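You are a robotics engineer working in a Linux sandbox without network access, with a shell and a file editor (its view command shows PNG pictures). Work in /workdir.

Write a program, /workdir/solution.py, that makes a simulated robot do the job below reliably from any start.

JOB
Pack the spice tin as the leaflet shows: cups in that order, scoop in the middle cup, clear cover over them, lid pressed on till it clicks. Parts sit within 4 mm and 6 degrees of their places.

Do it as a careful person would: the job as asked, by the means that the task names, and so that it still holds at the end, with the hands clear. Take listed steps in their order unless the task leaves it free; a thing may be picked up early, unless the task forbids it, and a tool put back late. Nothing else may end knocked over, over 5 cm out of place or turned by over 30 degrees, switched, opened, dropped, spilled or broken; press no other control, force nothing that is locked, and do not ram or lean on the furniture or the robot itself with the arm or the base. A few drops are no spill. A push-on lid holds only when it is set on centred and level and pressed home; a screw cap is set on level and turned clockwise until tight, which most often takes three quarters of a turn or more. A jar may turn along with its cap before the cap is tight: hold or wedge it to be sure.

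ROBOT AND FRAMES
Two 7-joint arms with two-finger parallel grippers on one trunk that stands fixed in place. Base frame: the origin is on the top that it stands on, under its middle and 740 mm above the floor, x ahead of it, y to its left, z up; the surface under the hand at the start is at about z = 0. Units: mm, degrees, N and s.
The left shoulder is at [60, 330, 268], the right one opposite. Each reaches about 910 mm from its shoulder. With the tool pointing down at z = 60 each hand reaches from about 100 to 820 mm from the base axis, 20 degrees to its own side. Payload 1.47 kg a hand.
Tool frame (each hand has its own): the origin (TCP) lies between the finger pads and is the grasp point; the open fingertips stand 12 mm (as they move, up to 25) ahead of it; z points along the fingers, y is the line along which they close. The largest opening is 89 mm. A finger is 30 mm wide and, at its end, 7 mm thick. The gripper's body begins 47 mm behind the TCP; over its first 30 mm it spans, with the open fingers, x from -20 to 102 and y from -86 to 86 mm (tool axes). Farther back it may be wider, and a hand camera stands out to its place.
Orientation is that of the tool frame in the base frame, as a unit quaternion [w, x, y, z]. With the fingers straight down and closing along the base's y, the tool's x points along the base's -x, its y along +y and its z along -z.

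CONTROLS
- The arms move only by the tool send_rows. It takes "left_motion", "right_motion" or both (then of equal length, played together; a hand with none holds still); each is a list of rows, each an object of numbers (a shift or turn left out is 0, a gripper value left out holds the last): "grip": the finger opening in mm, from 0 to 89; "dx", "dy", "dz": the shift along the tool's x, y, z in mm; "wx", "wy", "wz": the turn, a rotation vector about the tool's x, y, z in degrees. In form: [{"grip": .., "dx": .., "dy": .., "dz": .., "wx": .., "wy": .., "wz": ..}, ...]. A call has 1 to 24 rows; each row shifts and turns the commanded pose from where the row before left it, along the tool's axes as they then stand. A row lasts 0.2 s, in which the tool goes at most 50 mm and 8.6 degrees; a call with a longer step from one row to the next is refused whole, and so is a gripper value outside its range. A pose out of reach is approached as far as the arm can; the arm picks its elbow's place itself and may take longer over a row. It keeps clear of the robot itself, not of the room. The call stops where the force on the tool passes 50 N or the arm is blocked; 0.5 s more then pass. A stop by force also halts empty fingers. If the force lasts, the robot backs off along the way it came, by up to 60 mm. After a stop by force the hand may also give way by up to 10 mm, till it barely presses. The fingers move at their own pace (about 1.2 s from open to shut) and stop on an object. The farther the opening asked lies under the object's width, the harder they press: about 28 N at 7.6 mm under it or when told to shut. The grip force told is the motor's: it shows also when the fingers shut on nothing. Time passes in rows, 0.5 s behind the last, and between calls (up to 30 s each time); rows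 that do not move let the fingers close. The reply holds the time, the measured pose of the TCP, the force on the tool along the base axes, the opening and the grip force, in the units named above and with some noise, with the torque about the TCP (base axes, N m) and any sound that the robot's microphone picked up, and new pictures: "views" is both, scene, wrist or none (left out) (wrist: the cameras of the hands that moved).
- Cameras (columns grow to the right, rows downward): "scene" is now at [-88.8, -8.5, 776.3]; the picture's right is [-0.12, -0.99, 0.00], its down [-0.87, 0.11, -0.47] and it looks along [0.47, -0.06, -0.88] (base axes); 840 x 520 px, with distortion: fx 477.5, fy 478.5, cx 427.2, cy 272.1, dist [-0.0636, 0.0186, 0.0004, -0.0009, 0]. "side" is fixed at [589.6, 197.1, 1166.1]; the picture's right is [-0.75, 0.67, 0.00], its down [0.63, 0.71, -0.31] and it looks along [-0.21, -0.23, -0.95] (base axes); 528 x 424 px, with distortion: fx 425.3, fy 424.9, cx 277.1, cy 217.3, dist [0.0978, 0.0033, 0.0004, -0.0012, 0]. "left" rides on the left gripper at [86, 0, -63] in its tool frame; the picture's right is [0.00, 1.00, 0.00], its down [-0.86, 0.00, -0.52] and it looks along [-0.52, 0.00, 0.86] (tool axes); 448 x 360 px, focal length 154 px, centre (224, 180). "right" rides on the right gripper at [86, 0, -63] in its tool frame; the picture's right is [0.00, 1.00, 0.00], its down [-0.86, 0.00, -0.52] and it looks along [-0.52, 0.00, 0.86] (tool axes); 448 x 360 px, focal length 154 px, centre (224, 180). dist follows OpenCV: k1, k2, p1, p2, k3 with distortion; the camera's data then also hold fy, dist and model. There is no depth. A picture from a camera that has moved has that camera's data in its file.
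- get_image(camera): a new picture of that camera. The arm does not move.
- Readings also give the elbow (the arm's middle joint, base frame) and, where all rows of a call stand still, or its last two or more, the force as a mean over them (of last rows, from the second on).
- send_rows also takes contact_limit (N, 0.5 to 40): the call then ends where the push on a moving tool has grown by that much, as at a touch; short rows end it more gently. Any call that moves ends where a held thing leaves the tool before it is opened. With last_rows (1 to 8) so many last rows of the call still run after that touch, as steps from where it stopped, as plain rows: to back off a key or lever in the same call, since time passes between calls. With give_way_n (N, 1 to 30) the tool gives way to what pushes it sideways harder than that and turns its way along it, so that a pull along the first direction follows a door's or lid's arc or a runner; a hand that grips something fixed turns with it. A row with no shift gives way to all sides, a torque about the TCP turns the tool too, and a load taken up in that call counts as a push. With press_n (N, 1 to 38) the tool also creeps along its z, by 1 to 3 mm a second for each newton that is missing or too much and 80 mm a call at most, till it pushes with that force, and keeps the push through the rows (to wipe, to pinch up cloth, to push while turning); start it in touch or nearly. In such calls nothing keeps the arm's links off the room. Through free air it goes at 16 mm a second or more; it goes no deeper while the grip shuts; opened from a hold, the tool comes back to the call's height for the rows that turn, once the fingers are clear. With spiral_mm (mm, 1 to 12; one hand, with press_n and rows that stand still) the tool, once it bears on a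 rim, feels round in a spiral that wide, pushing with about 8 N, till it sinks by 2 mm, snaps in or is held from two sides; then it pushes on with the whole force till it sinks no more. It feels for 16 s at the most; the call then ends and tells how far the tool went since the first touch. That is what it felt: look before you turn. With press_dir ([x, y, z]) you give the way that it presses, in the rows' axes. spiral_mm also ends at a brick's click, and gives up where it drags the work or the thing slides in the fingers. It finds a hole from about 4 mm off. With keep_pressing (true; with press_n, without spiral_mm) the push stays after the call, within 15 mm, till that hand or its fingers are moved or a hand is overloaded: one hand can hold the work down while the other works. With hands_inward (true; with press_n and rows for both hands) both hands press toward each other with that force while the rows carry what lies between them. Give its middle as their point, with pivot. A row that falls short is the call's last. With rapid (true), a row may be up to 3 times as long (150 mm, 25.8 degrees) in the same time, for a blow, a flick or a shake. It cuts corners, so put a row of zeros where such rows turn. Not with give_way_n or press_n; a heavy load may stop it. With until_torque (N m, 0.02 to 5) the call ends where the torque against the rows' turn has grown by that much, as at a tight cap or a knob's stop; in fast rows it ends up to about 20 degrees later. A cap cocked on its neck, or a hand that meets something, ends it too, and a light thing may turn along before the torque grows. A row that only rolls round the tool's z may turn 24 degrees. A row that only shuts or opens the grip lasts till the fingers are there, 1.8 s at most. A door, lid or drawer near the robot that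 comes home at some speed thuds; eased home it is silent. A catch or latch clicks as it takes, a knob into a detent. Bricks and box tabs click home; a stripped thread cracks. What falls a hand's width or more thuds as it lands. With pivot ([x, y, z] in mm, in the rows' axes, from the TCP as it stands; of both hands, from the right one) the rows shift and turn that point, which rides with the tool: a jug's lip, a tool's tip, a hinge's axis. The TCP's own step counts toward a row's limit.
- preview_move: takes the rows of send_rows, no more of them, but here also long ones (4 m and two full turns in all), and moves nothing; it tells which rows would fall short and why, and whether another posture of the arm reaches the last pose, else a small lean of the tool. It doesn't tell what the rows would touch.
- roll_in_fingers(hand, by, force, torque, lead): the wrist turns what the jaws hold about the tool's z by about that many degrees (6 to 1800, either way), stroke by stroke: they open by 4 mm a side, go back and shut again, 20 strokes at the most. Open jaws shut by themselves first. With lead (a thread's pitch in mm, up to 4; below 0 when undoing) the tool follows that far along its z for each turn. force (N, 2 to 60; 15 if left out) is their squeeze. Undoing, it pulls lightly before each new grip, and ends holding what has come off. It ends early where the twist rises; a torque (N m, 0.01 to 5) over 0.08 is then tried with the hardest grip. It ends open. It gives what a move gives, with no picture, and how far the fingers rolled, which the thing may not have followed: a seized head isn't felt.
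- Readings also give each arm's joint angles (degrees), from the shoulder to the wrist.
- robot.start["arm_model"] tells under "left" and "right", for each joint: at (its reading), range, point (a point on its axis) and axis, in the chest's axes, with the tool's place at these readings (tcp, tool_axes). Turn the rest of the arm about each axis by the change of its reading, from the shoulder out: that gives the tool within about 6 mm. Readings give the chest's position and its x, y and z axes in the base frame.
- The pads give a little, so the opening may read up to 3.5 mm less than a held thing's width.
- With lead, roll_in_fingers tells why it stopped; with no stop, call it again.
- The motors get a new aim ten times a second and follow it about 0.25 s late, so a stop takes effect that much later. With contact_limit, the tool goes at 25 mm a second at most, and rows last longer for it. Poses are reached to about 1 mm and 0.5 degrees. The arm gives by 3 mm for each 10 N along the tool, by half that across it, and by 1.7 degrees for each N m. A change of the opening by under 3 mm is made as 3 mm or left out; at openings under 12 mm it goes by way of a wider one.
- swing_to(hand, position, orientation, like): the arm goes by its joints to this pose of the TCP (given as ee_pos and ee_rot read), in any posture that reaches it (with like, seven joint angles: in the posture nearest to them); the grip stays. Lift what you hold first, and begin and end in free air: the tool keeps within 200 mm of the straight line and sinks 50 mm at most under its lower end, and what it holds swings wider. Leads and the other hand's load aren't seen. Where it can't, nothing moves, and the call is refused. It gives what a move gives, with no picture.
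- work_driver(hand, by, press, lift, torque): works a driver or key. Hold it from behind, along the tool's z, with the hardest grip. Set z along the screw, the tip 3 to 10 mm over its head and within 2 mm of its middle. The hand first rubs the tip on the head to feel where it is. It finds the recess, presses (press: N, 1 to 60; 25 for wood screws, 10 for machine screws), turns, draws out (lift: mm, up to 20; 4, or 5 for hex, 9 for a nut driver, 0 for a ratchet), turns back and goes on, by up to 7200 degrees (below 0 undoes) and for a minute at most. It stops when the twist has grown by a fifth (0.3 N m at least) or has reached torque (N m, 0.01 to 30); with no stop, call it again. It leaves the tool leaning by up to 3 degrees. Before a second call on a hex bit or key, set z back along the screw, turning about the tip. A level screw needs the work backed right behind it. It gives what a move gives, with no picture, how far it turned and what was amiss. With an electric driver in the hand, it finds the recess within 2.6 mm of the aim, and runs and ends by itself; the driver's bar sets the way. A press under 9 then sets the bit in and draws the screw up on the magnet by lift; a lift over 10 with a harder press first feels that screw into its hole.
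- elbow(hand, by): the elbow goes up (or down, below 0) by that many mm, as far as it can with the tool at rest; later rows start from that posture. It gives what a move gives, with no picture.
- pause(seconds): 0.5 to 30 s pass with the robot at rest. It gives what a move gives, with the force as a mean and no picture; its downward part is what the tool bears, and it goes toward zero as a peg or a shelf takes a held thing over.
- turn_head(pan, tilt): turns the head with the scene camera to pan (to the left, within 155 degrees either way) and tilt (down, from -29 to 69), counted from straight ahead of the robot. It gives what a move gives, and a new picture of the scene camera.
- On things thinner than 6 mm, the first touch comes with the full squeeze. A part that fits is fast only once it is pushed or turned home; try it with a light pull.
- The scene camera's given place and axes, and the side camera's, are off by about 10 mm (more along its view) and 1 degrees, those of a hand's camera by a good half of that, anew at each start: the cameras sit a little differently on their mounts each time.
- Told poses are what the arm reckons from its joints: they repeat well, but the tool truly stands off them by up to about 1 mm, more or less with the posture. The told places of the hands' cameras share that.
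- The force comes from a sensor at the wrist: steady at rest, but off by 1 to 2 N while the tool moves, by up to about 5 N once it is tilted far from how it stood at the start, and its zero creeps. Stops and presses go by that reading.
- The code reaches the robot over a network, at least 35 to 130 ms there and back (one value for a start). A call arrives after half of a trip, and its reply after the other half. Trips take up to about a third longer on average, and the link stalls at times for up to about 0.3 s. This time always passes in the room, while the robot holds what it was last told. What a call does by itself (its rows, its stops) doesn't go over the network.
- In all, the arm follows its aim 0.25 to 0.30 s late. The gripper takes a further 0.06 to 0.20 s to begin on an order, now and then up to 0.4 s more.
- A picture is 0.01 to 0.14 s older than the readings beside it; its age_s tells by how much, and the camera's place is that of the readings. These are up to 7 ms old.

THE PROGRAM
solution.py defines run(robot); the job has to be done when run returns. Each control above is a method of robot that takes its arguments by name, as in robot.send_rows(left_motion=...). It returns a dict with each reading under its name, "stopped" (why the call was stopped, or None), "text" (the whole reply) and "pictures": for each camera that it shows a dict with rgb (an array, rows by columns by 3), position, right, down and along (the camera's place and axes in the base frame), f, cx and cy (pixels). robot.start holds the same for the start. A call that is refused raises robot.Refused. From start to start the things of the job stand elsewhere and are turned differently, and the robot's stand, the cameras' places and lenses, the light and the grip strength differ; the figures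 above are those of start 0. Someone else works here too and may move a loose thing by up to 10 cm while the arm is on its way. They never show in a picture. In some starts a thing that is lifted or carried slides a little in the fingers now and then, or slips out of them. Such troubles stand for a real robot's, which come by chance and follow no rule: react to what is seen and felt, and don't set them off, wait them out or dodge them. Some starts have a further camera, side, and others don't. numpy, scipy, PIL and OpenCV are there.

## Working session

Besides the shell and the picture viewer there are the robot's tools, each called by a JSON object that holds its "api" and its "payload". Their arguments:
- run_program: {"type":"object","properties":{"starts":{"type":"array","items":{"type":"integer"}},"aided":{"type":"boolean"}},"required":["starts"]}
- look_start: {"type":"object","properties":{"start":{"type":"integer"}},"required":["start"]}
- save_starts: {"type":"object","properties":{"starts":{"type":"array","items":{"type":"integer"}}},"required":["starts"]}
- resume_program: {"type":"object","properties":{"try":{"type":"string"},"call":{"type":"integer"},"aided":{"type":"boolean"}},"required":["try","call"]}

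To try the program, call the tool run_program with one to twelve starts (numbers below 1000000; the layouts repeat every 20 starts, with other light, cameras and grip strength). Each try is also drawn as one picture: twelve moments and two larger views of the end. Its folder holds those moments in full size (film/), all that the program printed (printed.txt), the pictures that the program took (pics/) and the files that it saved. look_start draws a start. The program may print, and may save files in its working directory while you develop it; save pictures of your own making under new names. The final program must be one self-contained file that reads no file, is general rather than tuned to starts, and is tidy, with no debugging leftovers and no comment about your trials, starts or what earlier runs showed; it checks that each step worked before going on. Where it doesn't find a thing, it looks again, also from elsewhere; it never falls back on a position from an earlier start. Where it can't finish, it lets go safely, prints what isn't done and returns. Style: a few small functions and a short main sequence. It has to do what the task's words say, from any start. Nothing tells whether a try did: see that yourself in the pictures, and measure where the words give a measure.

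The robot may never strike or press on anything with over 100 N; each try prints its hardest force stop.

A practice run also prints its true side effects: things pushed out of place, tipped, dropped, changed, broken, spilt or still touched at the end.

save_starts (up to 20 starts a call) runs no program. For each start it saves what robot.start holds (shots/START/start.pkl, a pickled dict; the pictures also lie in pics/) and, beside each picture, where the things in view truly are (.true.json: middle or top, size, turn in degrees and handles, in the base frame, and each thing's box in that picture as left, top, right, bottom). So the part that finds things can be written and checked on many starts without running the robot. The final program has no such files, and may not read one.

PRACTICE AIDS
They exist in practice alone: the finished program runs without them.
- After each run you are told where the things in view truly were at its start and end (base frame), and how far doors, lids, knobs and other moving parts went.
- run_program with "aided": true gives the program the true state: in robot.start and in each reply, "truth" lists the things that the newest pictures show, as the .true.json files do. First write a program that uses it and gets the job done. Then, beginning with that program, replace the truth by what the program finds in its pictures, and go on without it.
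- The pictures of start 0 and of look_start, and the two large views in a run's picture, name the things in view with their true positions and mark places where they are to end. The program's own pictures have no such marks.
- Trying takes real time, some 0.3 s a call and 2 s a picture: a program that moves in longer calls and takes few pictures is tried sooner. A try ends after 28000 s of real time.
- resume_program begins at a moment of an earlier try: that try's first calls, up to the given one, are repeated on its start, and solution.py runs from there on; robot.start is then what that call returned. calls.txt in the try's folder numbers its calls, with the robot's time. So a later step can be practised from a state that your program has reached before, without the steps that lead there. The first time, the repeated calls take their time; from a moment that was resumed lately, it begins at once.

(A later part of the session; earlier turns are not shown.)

```bash
cd /workdir; for d in $(ls -d runs/0* | tail -6); do echo $d; python3 - $d <<'E'
import sys,re
cur=None
for l in open(sys.argv[1]+'/printed.txt'):
    l=l.strip()
    if 'STATE' in l:
        w=l.split(); rest=' '.join(w[6:]).replace('. ',' ').replace('.]',']').replace('.0','')
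        if w[5]=='grip': print('\n ',w[3],w[4],end=' ')
        print('|',rest[:62],end=' ')
    elif 'TROUBLE' in l or 'TRUTH' in l or 'EXTRA' in l or 'Error' in l: print('\n     ',l[:140],end='')
print()
E
done
```

```text
runs/008_start1

  turmeric deep | [ 0 0 14] z 0 tilt 0 w 54.8 25.2 | [ 0 0 14] z 58 tilt 1 w 54.8 25.4 | [-6 59 71] z 0 tilt 0 w 43.9 0.1 
  cumin shallow | [ 0 0 33] z 0 tilt 0 w 54.8 25 | [ 1 -0 34] z 58 tilt 0 w 54.8 24.8 | [ 1 0 34] z 58 tilt 1 w 54.8 25.5 
  mustard deep | [-0 1 14] z 0 tilt 0 w 55.2 25.5 | [ 0 -0 14] z 58 tilt 0 w 55.2 25.6 | [-0 0 13] z 57 tilt 0 w 55.2 26.2 
  chilli shallow | [-0 0 34] z 0 tilt 0 w 55.2 25 | [-0 1 34] z 58 tilt 0 w 55.2 25.2 | [-1 0 34] z 58 tilt 1 w 55.2 25.1 
  urad deep | [ 0 0 14] z 0 tilt 0 w 55.2 26 | [-0 -1 72] z 0 tilt 0 w 43.6 0 
runs/008_start12

  cumin deep | [ 0 0 14] z 0 tilt 0 w 55.2 27.5 | [ 0 -0 14] z 57 tilt 0 w 55.2 27.4 | [-0 0 14] z 57 tilt 1 w 55.2 27.1 
  mustard shallow | [-0 0 34] z 0 tilt 0 w 55.2 27.3 | [-1 0 34] z 57 tilt 1 w 55.2 27.7 | [-0 0 33] z 57 tilt 0 w 55.2 28.2 
  turmeric deep | [ 1 -0 14] z 0 tilt 0 w 54.5 26.2 | [ 1 0 14] z 57 tilt 0 w 54.5 25.2 | [ 1 -0 14] z 57 tilt 0 w 54.5 25.9 
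      80.0 #57 TRUTH moved fennel seed cup [216.0, 181.0, 20.0] [272.0, 173.0, 20.0] -121.0 -120.0
  fennel shallow | [ 0 -0 34] z 0 tilt 0 w 54.5 25.6 | [ 0 -1 34] z 58 tilt 0 w 54.5 25.4 | [-0 0 34] z 57 tilt 1 w 54.5 26 
  chilli deep | [ 0 1 14] z 0 tilt 0 w 55.2 27.6 | [ 0 1 14] z 57 tilt 1 w 55.2 28.2 | [-0 1 14] z 57 tilt 1 w 55.2 27.3 
  lentil shallow | [-0 1 34] z 0 tilt 0 w 55.2 27.5 | [ 0 1 34] z 58 tilt 0 w 55.2 27.1 | [ 0 1 34] z 57 tilt 1 w 55.2 27.5 
  urad deep | [ 0 0 14] z 0 tilt 0 w 55.2 28.1 | [-0 1 13] z 59 tilt 0 w 55.2 28 | [ 0 1 13] z 59 tilt 0 w 55.2 27.9 
runs/008_start18

  mustard deep | [-1 -0 13] z 0 tilt 0 w 53.8 25.8 | [ 0 -0 13] z 58 tilt 0 w 53.8 25.2 | [-0 0 13] z 58 tilt 0 w 53.8 25.2 
  cumin shallow | [-0 -0 34] z 0 tilt 0 w 55.4 27.6 | [-0 1 35] z 57 tilt 0 w 55.4 27.9 | [ 0 0 35] z 57 tilt 0 w 55.4 27.6 
  turmeric deep | [ 0 0 13] z 0 tilt 0 w 53.8 25.4 | [ 1 1 13] z 57 tilt 0 w 53.8 25.3 | [ 1 0 13] z 58 tilt 0 w 53.8 24.9 
  chilli shallow | [-1 0 33] z 0 tilt 0 w 54.2 26 | [-0 -0 33] z 58 tilt 1 w 54.2 26.8 | [-1 0 33] z 58 tilt 1 w 54.2 26.6 
  urad deep | [ 1 1 14] z 0 tilt 0 w 55.4 27.8 | [ 1 1 14] z 57 tilt 1 w 55.4 28 | [ 1 0 15] z 57 tilt 1 w 55.4 28.5 
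  fennel shallow | [-0 -0 34] z 0 tilt 0 w 55.8 27.7 | [-0 -0 34] z 57 tilt 0 w 55.8 27.3 | [ 0 0 34] z 58 tilt 1 w 55.8 27.7 
  lentil deep | [ 0 0 14] z 0 tilt 0 w 55 27.9 | [ 1 -0 14] z 58 tilt 0 w 55 28.1 | [ 0 1 14] z 58 tilt 0 w 55 27.8 
runs/008_start3

  mustard deep | [-0 0 14] z 0 tilt 0 w 55.2 24 | [ 0 -0 13] z 58 tilt 0 w 55.2 24.3 | [ 0 -0 13] z 58 tilt 0 w 55.2 23.7 
  turmeric shallow | [-0 -0 34] z 0 tilt 0 w 55.5 24.2 | [-1 -0 34] z 58 tilt 0 w 55.5 23.3 | [-0 -1 34] z 57 tilt 0 w 55.5 24.2 
  cumin deep | [ 0 0 14] z 0 tilt 0 w 55.2 24.1 | [ 1 -0 15] z 57 tilt 0 w 55.2 23.6 | [ 1 -0 14] z 57 tilt 1 w 55.2 23.9 
  fennel shallow | [ 0 -0 34] z 0 tilt 0 w 55.2 24 | [-0 1 34] z 57 tilt 1 w 55.2 23.5 | [ 0 -0 34] z 57 tilt 0 w 55.2 23.4 
  urad deep | [ 1 -0 14] z 0 tilt 0 w 54 21.4 | [ 1 -0 14] z 57 tilt 1 w 54 21.8 | [ 1 0 14] z 57 tilt 0 w 54 22.3 
  chilli shallow | [ 1 -0 34] z 0 tilt 0 w 55.5 23.4 | [ 1 -0 33] z 58 tilt 1 w 55.5 23.7 | [ 1 0 33] z 57 tilt 0 w 55.5 24 
  lentil deep | [ 0 0 14] z 0 tilt 0 w 55.2 24.1 | [ 0 -1 14] z 58 tilt 1 w 55.2 23.9 | [ 1 0 13] z 58 tilt 0 w 55.2 23.7 
runs/008_start7

  cumin deep | [ 0 -0 14] z 0 tilt 0 w 54.7 27.7 | [-0 0 14] z 58 tilt 0 w 54.7 27 | [ 0 0 14] z 57 tilt 0 w 54.7 26.8 
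  urad shallow | [ 0 -0 33] z 0 tilt 0 w 55.7 28.2 | [ 0 -0 33] z 59 tilt 0 w 55.7 28.1 | [ 0 -0 33] z 58 tilt 1 w 55.7 27.6 
  turmeric deep | [ 1 0 14] z 0 tilt 0 w 55.3 26.6 | [ 1 0 14] z 58 tilt 0 w 55.3 26.9 | [ 1 0 13] z 57 tilt 0 w 55.3 26.9 
  chilli shallow | [ 1 -0 33] z 0 tilt 0 w 55.7 28.2 | [ 1 1 34] z 58 tilt 0 w 55.7 28 | [ 1 1 34] z 58 tilt 0 w 55.7 28.5 
  fennel deep | [-0 0 14] z 0 tilt 0 w 55.3 27.9 | [-0 0 14] z 57 tilt 0 w 55.3 27.1 | [-1 -0 14] z 58 tilt 0 w 55.3 28.1 
  lentil shallow | [-0 0 34] z 0 tilt 0 w 54.7 27.1 | [-0 0 34] z 58 tilt 0 w 54.7 27.6 | [ 0 1 34] z 58 tilt 0 w 54.7 27.4 
runs/008_start9

  mustard deep | [ 2 -0 14] z 0 tilt 0 w 55.1 20.1 | [ 2 -0 14] z 57 tilt 0 w 55.1 19.8 | [ 1 -1 14] z 58 tilt 0 w 55.1 19.8 
  fennel shallow | [ 0 0 34] z 0 tilt 0 w 55.6 19.8 | [ 0 0 34] z 58 tilt 1 w 55.6 19.8 | [-0 0 33] z 57 tilt 0 w 55.6 20 
  cumin deep | [-0 0 14] z 0 tilt 0 w 55.1 19.5 | [-1 1 14] z 58 tilt 0 w 55.1 19.9 | [-1 -0 14] z 57 tilt 0 w 55.1 19.6 
  urad shallow | [-0 -0 35] z 0 tilt 0 w 55.1 19.5 | [-1 -0 35] z 57 tilt 0 w 55.1 20.4 | [-0 0 34] z 57 tilt 0 w 55.1 19.6 
  lentil deep | [ 1 0 13] z 0 tilt 0 w 55.1 20 | [ 1 0 14] z 58 tilt 1 w 55.1 19.5 | [ 1 0 13] z 58 tilt 1 w 55.1 19.2 
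  turmeric shallow | [ 1 0 35] z 0 tilt 0 w 55.6 19.5 | [ 1 0 34] z 57 tilt 0 w 55.6 19.9 | [ 1 -0 34] z 56 tilt 1 w 55.6 19.7 
  chilli deep | [-1 -0 14] z 0 tilt 0 w 55.1 19.7 | [ 0 0 13] z 58 tilt 1 w 55.1 19.7 | [-0 0 13] z 58 tilt 1 w 55.1 20 
```

```bash
cd /workdir; ls; ls dev runs
```

```text
dev
pics
runs
shots
solution.py
start0
view
dev:
common.py
lib0.py
logs.py
mont.py
p_aided.py
p_arm.py
p_debug.py
p_head.py
p_plan.py
p_task.py
t_slip.py

runs:
002_start1
003_start1
004_start1
005_start1
006_start1
007_start1
008_start1
008_start12
008_start18
008_start3
008_start7
008_start9
```

```bash
cd /workdir; cat dev/p_head.py dev/p_arm.py dev/p_plan.py
```

```text
"""Pack the spice tin as its leaflet shows."""
from collections import namedtuple

import cv2
import numpy as np
from scipy.ndimage import map_coordinates
from scipy.optimize import least_squares
from scipy.spatial.transform import Rotation

# A pose is (x, y, z, yaw, lean): yaw is the heading of the hand's camera side, counted on
# past 180 degrees so that it tells which way the wrist is wound; lean dips the camera side.

Part = namedtuple("Part", "radius height width depth")  # width and depth are those of the grip
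RING = {"lentil": -60, "fennel": -120, "cumin": 180, "urad": 120, "mustard": 60, "chilli": 0}
CUPS = (*RING, "turmeric")
CUP = Part(28.0, 40.0, 55.6, 8.0)
PARTS = {**{name: CUP for name in CUPS},
         "scoop": Part(19.0, 11.0, 20.0, 9.0),
         "cover": Part(85.5, 16.0, 15.0, 11.0),
         "lid": Part(92.5, 47.0, 26.0, 10.0),
         "tin": Part(88.5, 48.0, None, None)}
RING_RADIUS = 57.5
TIN_FLOOR = 1.5
SPICE_LEVEL = 26.0
CARRY_HEIGHT = 58.0


class Trouble(Exception):
    """A step did not work out."""


def heading(angle):
    return np.array([np.cos(np.radians(angle)), np.sin(np.radians(angle))])


def bearing(vector):
    return np.degrees(np.arctan2(vector[1], vector[0]))


def wrap(angle):
    return (angle + 180) % 360 - 180


def tool_axes(pose):
    return Rotation.from_euler("ZYX", [pose[3], pose[4], 180], degrees=True).as_matrix()


def fingertip(width):
    """How far the fingertips stand ahead of the TCP at this opening."""
    return np.sqrt(55.0 ** 2 - (width / 2 - 8.9) ** 2) - 30.0


def at_height(pose, z):
    return np.array([pose[0], pose[1], z, pose[3], pose[4]])


def between(start, end, step, turn):
    """Evenly spaced poses after start, up to end."""
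    change = np.asarray(end) - start
    count = max(1, int(np.ceil(max(np.linalg.norm(change[:3]) / step, np.linalg.norm(change[3:]) / turn))))
    return [start + change * (k + 1) / count for k in range(count)]


class Arm:
    """One arm, with the pose that it was last told to take."""

    def __init__(self, robot, side):
        self.robot, self.side = robot, side
        self.sign = 1 if side == "left" else -1
        self.base = np.array(robot.start["arm_model"][side]["point"][0][:2])
        self.mount = None
        self.parked = False
        self.take(robot.start, resync=True)

    def take(self, reply, resync=False):
        self.reply = reply
        self.width = reply[self.side + "_width"]
        self.position = np.array(reply[self.side + "_ee_pos"])
        self.axes = Rotation.from_quat(np.roll(reply[self.side + "_ee_rot"], -1)).as_matrix()
        if resync:
            wound = bearing(self.position[:2] - self.base) + self.sign * reply[self.side + "_joint angles"][6]
            yaw, lean, _ = Rotation.from_matrix(self.axes).as_euler("ZYX", degrees=True)
            self.pose = np.array([*self.position, wound + wrap(yaw - wound), lean])
            self.told = self.position, self.axes

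    def send(self, rows, **options):
        self.take(self.robot.send_rows(**{self.side + "_motion": rows}, **options))
        return self.reply

    def rows(self, poses):
        rows, (position, axes) = [], self.told
        for pose in poses:
            shift = axes.T @ (pose[:3] - position)
            turn = Rotation.from_matrix(axes.T @ tool_axes(pose)).as_rotvec(degrees=True)
            rows.append(dict(zip(("dx", "dy", "dz", "wx", "wy", "wz"), map(float, (*shift, *turn)))))
            position, axes = pose[:3], tool_axes(pose)
        return rows

    def poses(self, way, step, turn):
        return [p for a, b in zip([self.pose, *way], way) for p in between(a, b, step, turn)]

    def can_follow(self, way):
        rows = self.rows(self.poses(way, 1000, 90))
        try:
            return "short" not in self.robot.preview_move(**{self.side + "_motion": rows})["text"]
        except self.robot.Refused:
            return False

    def follow(self, way, step=40, grip=None, **options):
        """Go through these poses; tells whether the hand got to the last one."""
        self.parked = False
        poses = self.poses(way, step, 7.5)
        while poses:
            batch, poses = poses[:23], poses[23:]
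            rows = self.rows(batch) + ([] if poses else [{}])
            if grip is not None:
                rows[0]["grip"] = float(grip)
            stopped = self.send(rows, **options)["stopped"]
            self.pose, self.told = batch[-1], (batch[-1][:3], tool_axes(batch[-1]))
            miss = np.linalg.norm(self.position - self.pose[:3])
            twist = np.degrees(Rotation.from_matrix(self.axes.T @ self.told[1]).magnitude())
            note("follow", self.side, np.round(self.pose, 1), "miss", np.round(self.position - self.pose[:3], 1), round(twist, 2), stopped or "")
            if stopped or miss > 4 or twist > 3:
                self.settle()
                return False
            if not poses:
                self.told = self.position, self.axes
        return True

    def settle(self):
        self.take(self.send([{}, {}]), resync=True)

    def go(self, *way, **options):
        if not self.follow(way, **options):
            raise Trouble(f"the {self.side} hand did not get through")

    def rise(self, z, **options):
        if self.pose[2] < z - 1:
            self.go(at_height(self.pose, z), **options)

    def grip(self, width):
        self.send([{"grip": float(width)}])

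    def swing(self, pose):
        """Go by the joints, into the plain posture with the elbow up."""
        like = [-self.sign * float(bearing(pose[:2] - self.base)), 0, 0, 110, 0, 110, self.sign * float(pose[3] - bearing(pose[:2] - self.base))]
        orientation = np.roll(Rotation.from_matrix(tool_axes(pose)).as_quat(), 1)
        try:
            self.robot.swing_to(hand=self.side, position=pose[:3].tolist(), orientation=orientation.tolist(), like=like)
        except self.robot.Refused as refusal:
            raise Trouble(f"the {self.side} arm cannot swing: {refusal}")
        self.settle()

    def wrist_distance(self, pose):
        """How far the wrist is from the arm's own column."""
        return np.linalg.norm((pose[:3] - 269 * tool_axes(pose)[:, 2])[:2] - self.base)

    def winding(self, pose):
        return pose[3] - bearing(pose[:2] - self.base)


def hand_balls(width):
    """Balls (x, y, z, radius in the tool frame) that together fill the hand."""
    half, tip = width / 2, fingertip(width)
    balls = [(x, s * (half + out), z, r) for s in (-1, 1) for x in (-11, 0, 11)
             for out, z, r in ((3.5, tip - 4, 4), (4, tip - 14, 5), (7, tip - 28, 8), (14, tip - 48, 13), (26, -64, 17))]
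    balls += [(x, y, -62, 15) for x in (30, 60, 87) for y in (-10, 10)]
    return np.array(balls + [(0, 0, z, 55) for z in (-105, -150, -200, -260)], float)


def clearance(world, poses, width, handled=(), load=None):
    """The least gap between the hand, with its load, and the leaflet, wall and loose things."""
    balls = hand_balls(width)
    if load:
        part = PARTS[load]
        bottom = fingertip(part.width) - part.depth + part.height
        balls = np.vstack([balls, [(*(part.radius - 4) * heading(a), bottom - 4, 4) for a in range(0, 360, 20)]])
    points = np.vstack([pose[:3] + balls[:, :3] @ tool_axes(pose).T for pose in poses])
    radii = np.tile(balls[:, 3], len(poses))
    middle, facing = world.leaflet[:2], world.leaflet[2]
    behind, aside = (points[:, :2] - middle) @ heading(facing), (points[:, :2] - middle) @ heading(facing + 90)
    gaps = [np.maximum.reduce([np.abs(aside) - 210, 0.89 * (0.5 * points[:, 2] - behind), points[:, 2] - 265]),
            205 - behind]
    for name, spot in world.spots.items():
        if name not in handled and name != load and name not in world.packed:
            gaps.append(np.maximum(np.linalg.norm(points[:, :2] - spot[:2], axis=1) - PARTS[name].radius,
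                                   points[:, 2] - PARTS[name].height))
    return (np.min(gaps, axis=0) - radii).min()


def routes(world, arm, start, end, width, load=None):
    """Ways from start to end that keep off the leaflet and the arm's own column, shortest first."""
    corners = [np.array([x, y]) for x in range(160, 480, 60) for y in range(-660, 661, 60)]
    corners.sort(key=lambda c: np.linalg.norm(c - start[:2]) + np.linalg.norm(c - end[:2]))
    lean_height = 8 if start[4] != end[4] else 0
    column = min(200, arm.wrist_distance(start) - 3, arm.wrist_distance(end) - 3)
    gap = min(25, *(clearance(world, [p], width, PARTS, load) - 2 for p in (start, end)))
    for corner in [None, *corners[:90]]:
        way = [end]
        if corner is not None:
            before, after = np.linalg.norm(corner - start[:2]), np.linalg.norm(corner - end[:2])
            via = start + (end - start) * before / (before + after + 1e-6)
            via[:2] = corner
            way = [via, end]
        poses = [p for a, b in zip([start, *way], way) for p in between(a, b, 25, 15)]
        if min(map(arm.wrist_distance, poses)) >= column and clearance(world, poses, width, PARTS, load) >= gap:
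            yield way


def travel(world, arm, end, load=None, **options):
    """Bring the hand to a pose above the things on the table."""
    for _, way in zip(range(4), routes(world, arm, arm.pose, end, max(arm.width, options.get("grip") or 0), load)):
        if arm.can_follow(way):
            return arm.go(*way, step=30 if load else 45, **options)
    raise Trouble(f"the {arm.side} hand finds no way")


def park_pose(arm):
    return np.array([250, arm.sign * 620, 380, arm.sign * 90, 0], float)


def park(world, arm):
    if not arm.parked:
        arm.rise(150)
        try:
            travel(world, arm, park_pose(arm))
        except Trouble:
            arm.follow([at_height(arm.pose, 380)])
            arm.swing(park_pose(arm))
        arm.parked = True


def call_up(world, arm):
    """Make room for this arm."""
    for other in world.arms:
        if other is not arm:
            park(world, other)
```

```bash
cd /workdir; cat dev/p_aided.py dev/p_task.py dev/p_debug.py dev/logs.py dev/common.py
```

```text
NAMES = {"lentil": "red lentil cup", "fennel": "fennel seed cup", "cumin": "cumin seed cup", "urad": "urad dal cup", "mustard": "mustard seed cup",
         "chilli": "chilli powder cup", "turmeric": "turmeric cup", "scoop": "brass spice scoop", "cover": "clear inner cover", "lid": "spice tin lid", "tin": "round spice tin"}


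class World:
    def __init__(self, robot):
        self.robot = robot
        self.arms = [Arm(robot, "left"), Arm(robot, "right")]
        self.spots, self.packed, self.leaflet, self.turn = {}, [], None, 0.0

    def look(self, camera, tag=""):
        self.robot.tag = tag
        self.robot.get_image(camera=camera)
        T = self.robot.T
        for n, full in NAMES.items():
            if full in T:
                self.spots[n] = np.array([*T[full]["centre"][:2], T[full]["yaw"]])
        l = T["leaflet"]
        self.leaflet = np.array([*(np.array(l["centre"][:2]) - 96 * heading(l["yaw"] + 90)), l["yaw"] + 90])


def survey(world):
    for arm in world.arms:
        arm.follow([at_height(arm.pose, 380)], grip=88)
    for arm in world.arms:
        arm.swing(park_pose(arm))
        arm.parked = True
    for cam in ("scene", "left", "right"):
        world.look(cam, "survey")
    for arm in world.arms:
        call_up(world, arm)
        tin = world.spots["tin"][:2]
        out = bearing(tin - arm.base)
        for wind, z in ((-60, 250), (-80, 125), (0, 170), (80, 125)):
            yaw = out + arm.sign * wind
            travel(world, arm, np.array([*(tin - 30 * heading(yaw)), z, yaw, 0]))
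            world.look(arm.side, "calib")


def sight(world, arm, name):
    world.look(arm.side, "sight " + name)
    return world.spots[name]


def held_offset(world, arm, name):
    world.look(arm.side, "held " + name)
    t = world.robot.T[NAMES[name]]
    return np.array([*(np.array(t["centre"][:2]) - arm.position[:2]), t["foot_top_z"][1] - arm.position[2]]), t["yaw"]


def place_of(world, name):
    """Where the middle of a part belongs."""
    offset = RING_RADIUS * heading(RING[name] + world.turn) if name in RING else 0
    return world.spots["tin"][:2] + offset


def windings(arm, point, yaws):
    """These headings as the wrist can take them at that point."""
    out = bearing(point[:2] - arm.base)
    return [out + wrap(yaw - out) for yaw in yaws if abs(wrap(yaw - out)) <= 160]


def grasp_pose(name, spot, yaw, lean=0.0):
    part = PARTS[name]
    depth = part.depth + (4 if lean and part is CUP else -3 if lean else 0)
    top = np.array([spot[0], spot[1], part.height])
    return np.array([*(top - tool_axes([0, 0, 0, yaw, lean])[:, 2] * (fingertip(part.width) - depth)), yaw, lean])


def opening(name, lean=0.0):
    return PARTS[name].width + (36 if name == "scoop" and lean else 16)


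def carry_level(name, pose):
    return pose[2] + CARRY_HEIGHT


def look_level(name, pose):
    return max(pose[2] + 40, 85)


def place_yaws(world, name):
    """Headings at which the fingers fit into the tin, the better ones first."""
    if name in RING:
        return [RING[name] + world.turn + 180, RING[name] + world.turn]
    if name == "scoop":
        return [world.turn + 90, world.turn - 90]
    return None


def upright_grasps(world, arm, name):
    """Pairs of a grasp and the pose over the tin that goes with it, the best first."""
    spot, place = world.spots[name], place_of(world, name)
    wanted = place_yaws(world, name)
    options = []
    for yaw in windings(arm, spot, [spot[2], spot[2] + 180] if name == "scoop" else range(0, 360, 15)):
        grasp = grasp_pose(name, spot, yaw)
        gap = clearance(world, [grasp], opening(name), [name])
        if name == "scoop":
            ends = [(0, end) for end in windings(arm, place, [yaw + world.turn - 90 - spot[2]])]
        elif wanted:
            ends = [(rank, end) for rank, one in enumerate(wanted) for end in windings(arm, place, [one])]
        else:
            ends = [(0, end) for end in windings(arm, place, range(0, 360, 15))]
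        for rank, end in ends:
            over = np.array([*place, carry_level(name, grasp), end, 0])
            strain = sum(max(0, abs(arm.winding(p)) - 120) for p in (grasp, over))
            if gap > 3 and 165 < arm.wrist_distance(grasp) < 700 and 165 < arm.wrist_distance(over) < 700:
                cost = 100 * rank + 2 * strain + 0.3 * abs(end - yaw) + 0.1 * abs(yaw - arm.pose[3]) + 10 * max(0, 25 - gap)
                options.append((cost, grasp, over))
    return [option[1:] for option in sorted(options, key=lambda option: option[0])]


def free_spot(world, arm, name):
    """A bare patch of table near the tin that this arm reaches upright."""
    here, tin = world.spots[name][:2], world.spots["tin"][:2]
    others = [(spot[:2], PARTS[n].radius) for n, spot in world.spots.items() if n != name and n not in world.packed]
    best = []
    for point in (np.array([x, y], float) for x in range(140, 480, 10) for y in range(-700, 701, 10)):
        gap = min(np.linalg.norm(point - centre) - radius for centre, radius in others) - PARTS[name].radius
        gap = min(gap, (world.leaflet[:2] - point) @ heading(world.leaflet[2]) - PARTS[name].radius - 20)
        if (gap > 12 and all(np.linalg.norm(point - a.base) > 200 for a in world.arms)
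                and np.linalg.norm(point - arm.base) < 560 and np.linalg.norm(point - tin) < 340):
            best.append((np.linalg.norm(point - here) + 6 * max(0, 45 - gap), *point))
    if not best:
        raise Trouble(f"there is no room to set the {name} down")
    return np.array(min(best)[1:])


def leaning_grasps(world, arm, name):
    """Pairs of a grasp with the fingers pointing back at the column and a pose over a free spot."""
    spot, free = world.spots[name], free_spot(world, arm, name)
    out, options = bearing(spot[:2] - arm.base), []
    for lean in (18, 24):
        for turn in (0, -15, 15, -30, 30):
            grasp = grasp_pose(name, spot, out + turn, lean)
            end = grasp_pose(name, free, bearing(free - arm.base) + turn, lean)
            gap = min(clearance(world, [p], opening(name, lean), [name]) for p in (grasp, end))
            if gap > 2:
                options.append((lean + abs(turn) / 2 + 3 * max(0, 12 - gap), grasp, at_height(end, carry_level(name, end))))
    return [option[1:] for option in sorted(options, key=lambda option: option[0])]


def first_in_reach(world, arm, name, options):
    for grasp, over in options[:6]:
        hover, lifted = at_height(grasp, look_level(name, grasp) + 25), at_height(grasp, carry_level(name, grasp))
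        there = next(routes(world, arm, arm.pose, hover, opening(name)), None)
        onward = next(routes(world, arm, lifted, over, PARTS[name].width, name), None)
        if there and onward and arm.can_follow([*there, grasp, lifted, *onward, at_height(over, grasp[2])]):
            return grasp, over
    return None


def plan(world, name):
    """Choose the arm, the grasp and the pose to carry the part to."""
    arms = sorted(world.arms, key=lambda arm: np.linalg.norm(world.spots[name][:2] - arm.base))
    for arm, grasps in ((arms[0], upright_grasps), (arms[1], upright_grasps), (arms[0], leaning_grasps)):
        options = grasps(world, arm, name)
        if options and not (arm is arms[1] and np.linalg.norm(world.spots[name][:2] - arms[0].base) < 200):
            call_up(world, arm)
            choice = first_in_reach(world, arm, name, options)
            if choice:
                return (arm, *choice)
    raise Trouble(f"no hand reaches the {name}")


def holds(arm, name):
    return arm.width > PARTS[name].width - 5


def pick(world, arm, name, grasp):
    yaw, lean = grasp[3:]
    travel(world, arm, at_height(grasp, look_level(name, grasp) + 25), grip=opening(name, lean))
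    for _ in range(3):
        before = world.spots[name].copy()
        spot = sight(world, arm, name)
        if np.linalg.norm(spot[:2] - before[:2]) > 25:
            raise Trouble(f"the {name} has been moved")
        if name == "scoop" and not lean:
            yaw += wrap(2 * (spot[2] - yaw)) / 2
        grasp = grasp_pose(name, spot, yaw, lean)
        hover = at_height(grasp, look_level(name, grasp) - 15)
        if np.abs(hover - arm.pose).max() < 2:
            break
        arm.go(hover, step=20)
    arm.go(grasp, step=5, contact_limit=5)
    arm.grip(max(0, PARTS[name].width - 12))
    note("gripped", name, arm.width)
    if not holds(arm, name):
        raise Trouble(f"the fingers missed the {name}")
    arm.rise(carry_level(name, grasp), step=15)
    return grasp


def let_go(arm, name, wider=7):
    arm.grip(arm.width + wider)
    arm.rise(max(arm.pose[2] + 20, 110), step=15)


def lower(arm, z, force=2.5):
    """Go down gently, at most to this height; tells whether something was touched."""
    return not arm.follow([at_height(arm.pose, z)], step=2, contact_limit=force)


def align(world, arm, name):
    """Bring the held part over its place; gives the height of its foot, counted from the TCP."""
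    for _ in range(3):
        offset, turned = held_offset(world, arm, name)
        turn = wrap(world.turn - 90 - turned) if name == "scoop" else 0
        shift = place_of(world, name) - arm.position[:2] - offset[:2]
        note("align", name, np.round(offset, 1), np.round(shift, 1), turn)
        arm.go(np.array([*(arm.position[:2] + shift), arm.pose[2], arm.pose[3] + turn, 0]), step=20)
        if np.linalg.norm(shift) < 3:
            break
    return offset[2] - PARTS[name].height


def put_cup(world, arm, name):
    foot = align(world, arm, name)
    lowest = TIN_FLOOR + CUP.height + 2 + fingertip(CUP.width) if world.packed else TIN_FLOOR - foot - 3
    arm.go(at_height(arm.pose, lowest + 6), step=5, contact_limit=4)
    note("touched", lower(arm, lowest), arm.position[2] + foot)
    let_go(arm, name)


def put_flat(world, arm, name, level):
    foot = align(world, arm, name)
    arm.go(at_height(arm.pose, level - foot + 5), step=4, contact_limit=4)
    note("touched", lower(arm, level - foot - 4), arm.position[2] + foot)
    let_go(arm, name)


def put_lid(world, arm, name):
    foot = align(world, arm, name)
    note("touched", lower(arm, 30 - foot, 3), arm.position[2] + foot)
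    for force in (10, 20, 30, 38):
        reply = arm.send([{}] * 10, press_n=force)
        note("press", force, arm.position[2] + foot, reply[arm.side + "_ft_force"], {k: v for k, v in reply.items() if k not in world.robot.start and k != "truth"})
    arm.settle()
    let_go(arm, name, 14)


def pack(world, name):
    for _ in range(5):
        try:
            arm, grasp, over = plan(world, name)
            note("PLAN", name, arm.side, np.round(grasp), np.round(over))
            grasp = pick(world, arm, name, grasp)
            travel(world, arm, over, name)
            if grasp[4]:
                arm.go(at_height(over, grasp[2] + 6), step=5, contact_limit=4)
                lower(arm, grasp[2] - 4)
                let_go(arm, name, 14)
                sight(world, arm, name)
                continue
            if name in CUPS:
                put_cup(world, arm, name)
            elif name == "lid":
                put_lid(world, arm, name)
            else:
                put_flat(world, arm, name, TIN_FLOOR + (SPICE_LEVEL if name == "scoop" else CUP.height))
            world.packed.append(name)
            tin = world.spots["tin"][:2]
            travel(world, arm, np.array([*(tin - 30 * heading(arm.pose[3])), 125, arm.pose[3], 0]), grip=88)
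            world.look(arm.side, "check " + name)
            note("RESULT", name, np.round(world.spots[name][:2] - place_of(world, name), 1), world.robot.T[NAMES[name]], np.round(tin))
            return
        except Trouble as trouble:
            note("TROUBLE", trouble)
            for arm in world.arms:
                if not arm.parked:
                    world.look(arm.side, "trouble " + name)
                    arm.grip(opening(name))
                    arm.rise(150)
                    world.look(arm.side, "trouble " + name)
    raise Trouble(f"the {name} is not packed")


def run(robot):
    world = World(robot)
    try:
        survey(world)
        for name in (*CUPS, "scoop", "cover", "lid"):
            pack(world, name)
    except Trouble as trouble:
        print("Not finished:", trouble)
    for arm in world.arms:
        park(world, arm)


import pickle as _pickle, time as _time, traceback as _tb
_run = run
np.set_printoptions(suppress=True)
_clock = [0.0, 0]


def note(*a):
    print("%6.1f #%d" % tuple(_clock), *a)


class _Spy:
    def __init__(self, robot):
        self._r, self.start, self.Refused, self.tag, self.T, self.log, self.last = robot, robot.start, robot.Refused, "", {}, [], robot.start
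        self._see(robot.start, "start")

    def _see(self, rep, what):
        if "t" in rep:
            _clock[0] = rep["t"]; self.last = rep
        truth = rep.get("truth") or []
        for t in truth:
            old = self.T.get(t["name"])
            if old and old["foot_top_z"][0] < 3 and t["foot_top_z"][0] < 3 and np.hypot(*(np.subtract(old["centre"], t["centre"])[:2])) > 3:
                note("TRUTH moved", t["name"], old["centre"], t["centre"], old["yaw"], t["yaw"])
            self.T[t["name"]] = t
        extra = {k: v for k, v in rep.items() if k not in self.start and k not in ("truth", "taken") and "joints allow" not in k and "mean force" not in k and "stopped in" not in k}
        if extra and what != "preview_move":
            note("EXTRA", what, extra)
        for cam, pic in (rep.get("pictures") or {}).items():
            self.log.append(dict(tag=self.tag, cam=cam, pic=pic, call=_clock[1], truth={t["name"]: t for t in truth},
                                 state={k: v for k, v in self.last.items() if k not in ("pictures", "truth", "text", "arm_model")}))

    def __getattr__(self, name):
        def call(**k):
            _clock[1] += 1
            rep = getattr(self._r, name)(**k)
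            if name == "preview_move" and "short" in rep["text"]:
                note("preview:", rep["text"][:200])
            self._see(rep, name)
            return rep
        return call


def run(robot):
    spy = _Spy(robot)
    try:
        _run(spy)
    except Exception:
        print(_tb.format_exc())
    for e in spy.log:
        e["pic"] = {k: v for k, v in e["pic"].items() if k != "rgb"} | {"png": cv2.imencode(".png", e["pic"]["rgb"])[1].tobytes()}
    _pickle.dump(spy.log, open("log.pkl", "wb"))
    print("END cpu %.1f" % _time.process_time())
import pickle,glob,cv2,numpy as np,sys
def load(run):
    f=glob.glob(f'/workdir/runs/{run}*/log.pkl')[0] if not run.endswith('.pkl') else run
    L=pickle.load(open(f,'rb'))
    for e in L: e['pic']['rgb']=cv2.imdecode(np.frombuffer(e['pic'].pop('png'),np.uint8),1)
    return L
def mont(ims,cols,out,sc=1,labels=None):
    ims=[cv2.resize(np.ascontiguousarray(i),None,fx=sc,fy=sc,interpolation=cv2.INTER_CUBIC if sc>=1 else cv2.INTER_AREA) for i in ims]
    if labels:
        for i,l in zip(ims,labels): cv2.putText(i,l,(3,14),0,0.45,(0,255,255),1)
    H=max(i.shape[0] for i in ims);W=max(i.shape[1] for i in ims)
    ims=[cv2.copyMakeBorder(i,0,H-i.shape[0],0,W-i.shape[1],0) for i in ims]
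    while len(ims)%cols: ims.append(ims[0]*0)
    cv2.imwrite(out,np.vstack([np.hstack(ims[i:i+cols]) for i in range(0,len(ims),cols)]))
if __name__=='__main__':
    # logs.py run scale cols call,call,...|tagprefix
    L=load(sys.argv[1])
    if len(sys.argv)==2: print([(e['call'],e['tag'],e['cam'][0]) for e in L]); sys.exit()
    sel=sys.argv[4].split(',')
    E=[e for e in L if str(e['call']) in sel or any(not s.isdigit() and e['tag'].startswith(s) for s in sel)]
    mont([e['pic']['rgb'][::-1,::-1,::-1] if e['cam']!='scene' else e['pic']['rgb'][:,:,::-1] for e in E],int(sys.argv[3]),'/workdir/view/a.png',float(sys.argv[2]),['%d %s'%(e['call'],e['tag']) for e in E])
import json,pickle,glob,numpy as np,cv2
def truth(s):
    T={}
    for f in glob.glob(f'/workdir/shots/{s}/pics/*.true.json'):
        for t in json.load(open(f))['things']: T[t['name']]=t
    return T
def start(s): return pickle.load(open(f'/workdir/shots/{s}/start.pkl','rb'))
```

View /workdir/start0/pics/000_scene.png

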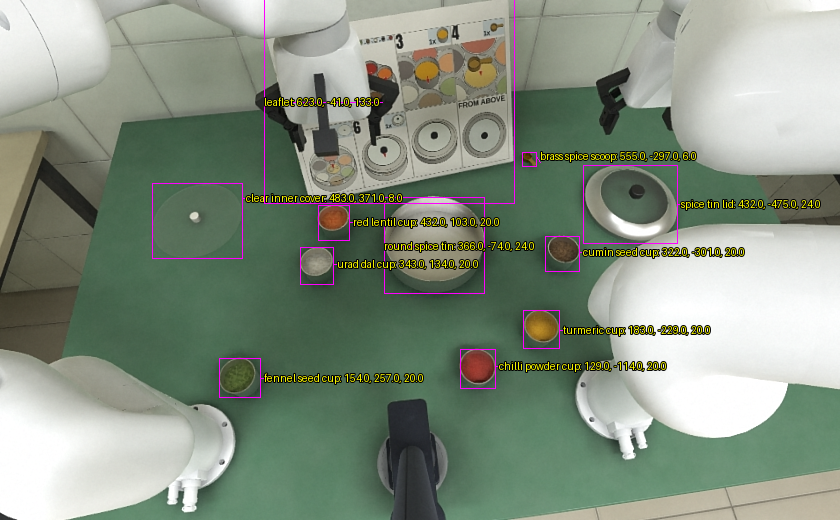

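```bash
cd /workdir; python dev/logs.py 007_start1; tail -30 runs/007_start1/calls.txt | cut -c1-200; sed -n 235,262p runs/007_start1/calls.txt | cut -c1-160
```

```text
[(0, '', 's'), (0, '', 'r'), (0, '', 'l'), (0, '', 's'), (7, 'survey', 's'), (8, 'survey', 'l'), (9, 'survey', 'r'), (13, 'calib', 'l'), (16, 'calib', 'l'), (19, 'calib', 'l'), (22, 'calib', 'l'), (29, 'calib', 'r'), (32, 'calib', 'r'), (35, 'calib', 'r'), (38, 'calib', 'r'), (49, 'sight lentil', 'l'), (51, 'sight lentil', 'l'), (56, 'trouble lentil', 'l'), (59, 'trouble lentil', 'l'), (63, 'sight lentil', 'l'), (65, 'sight lentil', 'l'), (71, 'held lentil', 'l'), (80, 'check lentil', 'l'), (84, 'sight fennel', 'l'), (86, 'sight fennel', 'l'), (91, 'trouble fennel', 'l'), (94, 'trouble fennel', 'l'), (98, 'sight fennel', 'l'), (100, 'sight fennel', 'l'), (106, 'held fennel', 'l'), (115, 'check fennel', 'l'), (122, 'sight cumin', 'r'), (124, 'sight cumin', 'r'), (130, 'held cumin', 'r'), (139, 'check cumin', 'r'), (146, 'sight urad', 'l'), (148, 'sight urad', 'l'), (154, 'held urad', 'l'), (163, 'check urad', 'l'), (167, 'sight mustard', 'l'), (169, 'sight mustard', 'l'), (175, 'held mustard', 'l'), (184, 'check mustard', 'l'), (188, 'sight chilli', 'l'), (190, 'sight chilli', 'l'), (195, 'trouble chilli', 'l'), (198, 'trouble chilli', 'l'), (202, 'sight chilli', 'l'), (204, 'sight chilli', 'l'), (210, 'held chilli', 'l'), (218, 'check chilli', 'l'), (226, 'sight turmeric', 'r'), (228, 'sight turmeric', 'r'), (234, 'held turmeric', 'r'), (243, 'check turmeric', 'r'), (247, 'sight scoop', 'r'), (249, 'sight scoop', 'r'), (255, 'held scoop', 'r'), (264, 'check scoop', 'r'), (272, 'sight cover', 'l'), (274, 'sight cover', 'l'), (280, 'held cover', 'l'), (282, 'held cover', 'l'), (284, 'held cover', 'l'), (288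, 'trouble cover', 'l'), (291, 'trouble cover', 'l'), (292, 'trouble cover', 'l'), (294, 'trouble cover', 'l'), (295, 'trouble cover', 'l'), (297, 'trouble cover', 'l'), (298, 'trouble cover', 'l'), (300, 'trouble cover', 'l'), (301, 'trouble cover', 'l'), (303, 'trouble cover', 'l')]
276 315.8 s send_rows
277 317.4 s send_rows
278 317.5 s preview_move
279 321.9 s send_rows
280 322.0 s get_image
281 323.4 s send_rows
282 323.5 s get_image
283 324.9 s send_rows
284 325.0 s get_image
285 326.5 s send_rows
286 327.6 s send_rows
287 328.6 s send_rows
288 328.7 s get_image
289 330.8 s send_rows
290 332.0 s send_rows
291 332.1 s get_image
292 332.3 s get_image
293 333.1 s send_rows
294 333.2 s get_image
295 333.4 s get_image
296 334.2 s send_rows
297 334.3 s get_image
298 334.5 s get_image
299 335.3 s send_rows
300 335.4 s get_image
301 335.6 s get_image
302 336.4 s send_rows
303 336.5 s get_image
304 336.6 s preview_move
305 340.8 s send_rows
235 266.0 s send_rows
236 268.7 s send_rows
237 270.2 s send_rows
238 271.2 s send_rows
239 272.8 s send_rows
240 274.2 s send_rows
241 274.3 s preview_move
242 275.3 s send_rows
243 275.4 s get_image
244 275.5 s preview_move
245 275.6 s preview_move
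246 278.0 s send_rows
247 278.1 s get_image
248 279.3 s send_rows
249 279.4 s get_image
250 282.1 s send_rows
251 283.5 s send_rows
252 285.1 s send_rows
253 285.2 s preview_move
254 289.4 s send_rows
255 289.5 s get_image
256 290.6 s send_rows
257 292.8 s send_rows
258 294.2 s send_rows
259 295.2 s send_rows
260 296.8 s send_rows
261 298.4 s send_rows
262 298.7 s preview_move
```

```bash
cd /workdir; python dev/logs.py 007_start1 1.3 3 247,249,255,264,274,280
```

```text
(no output)
```

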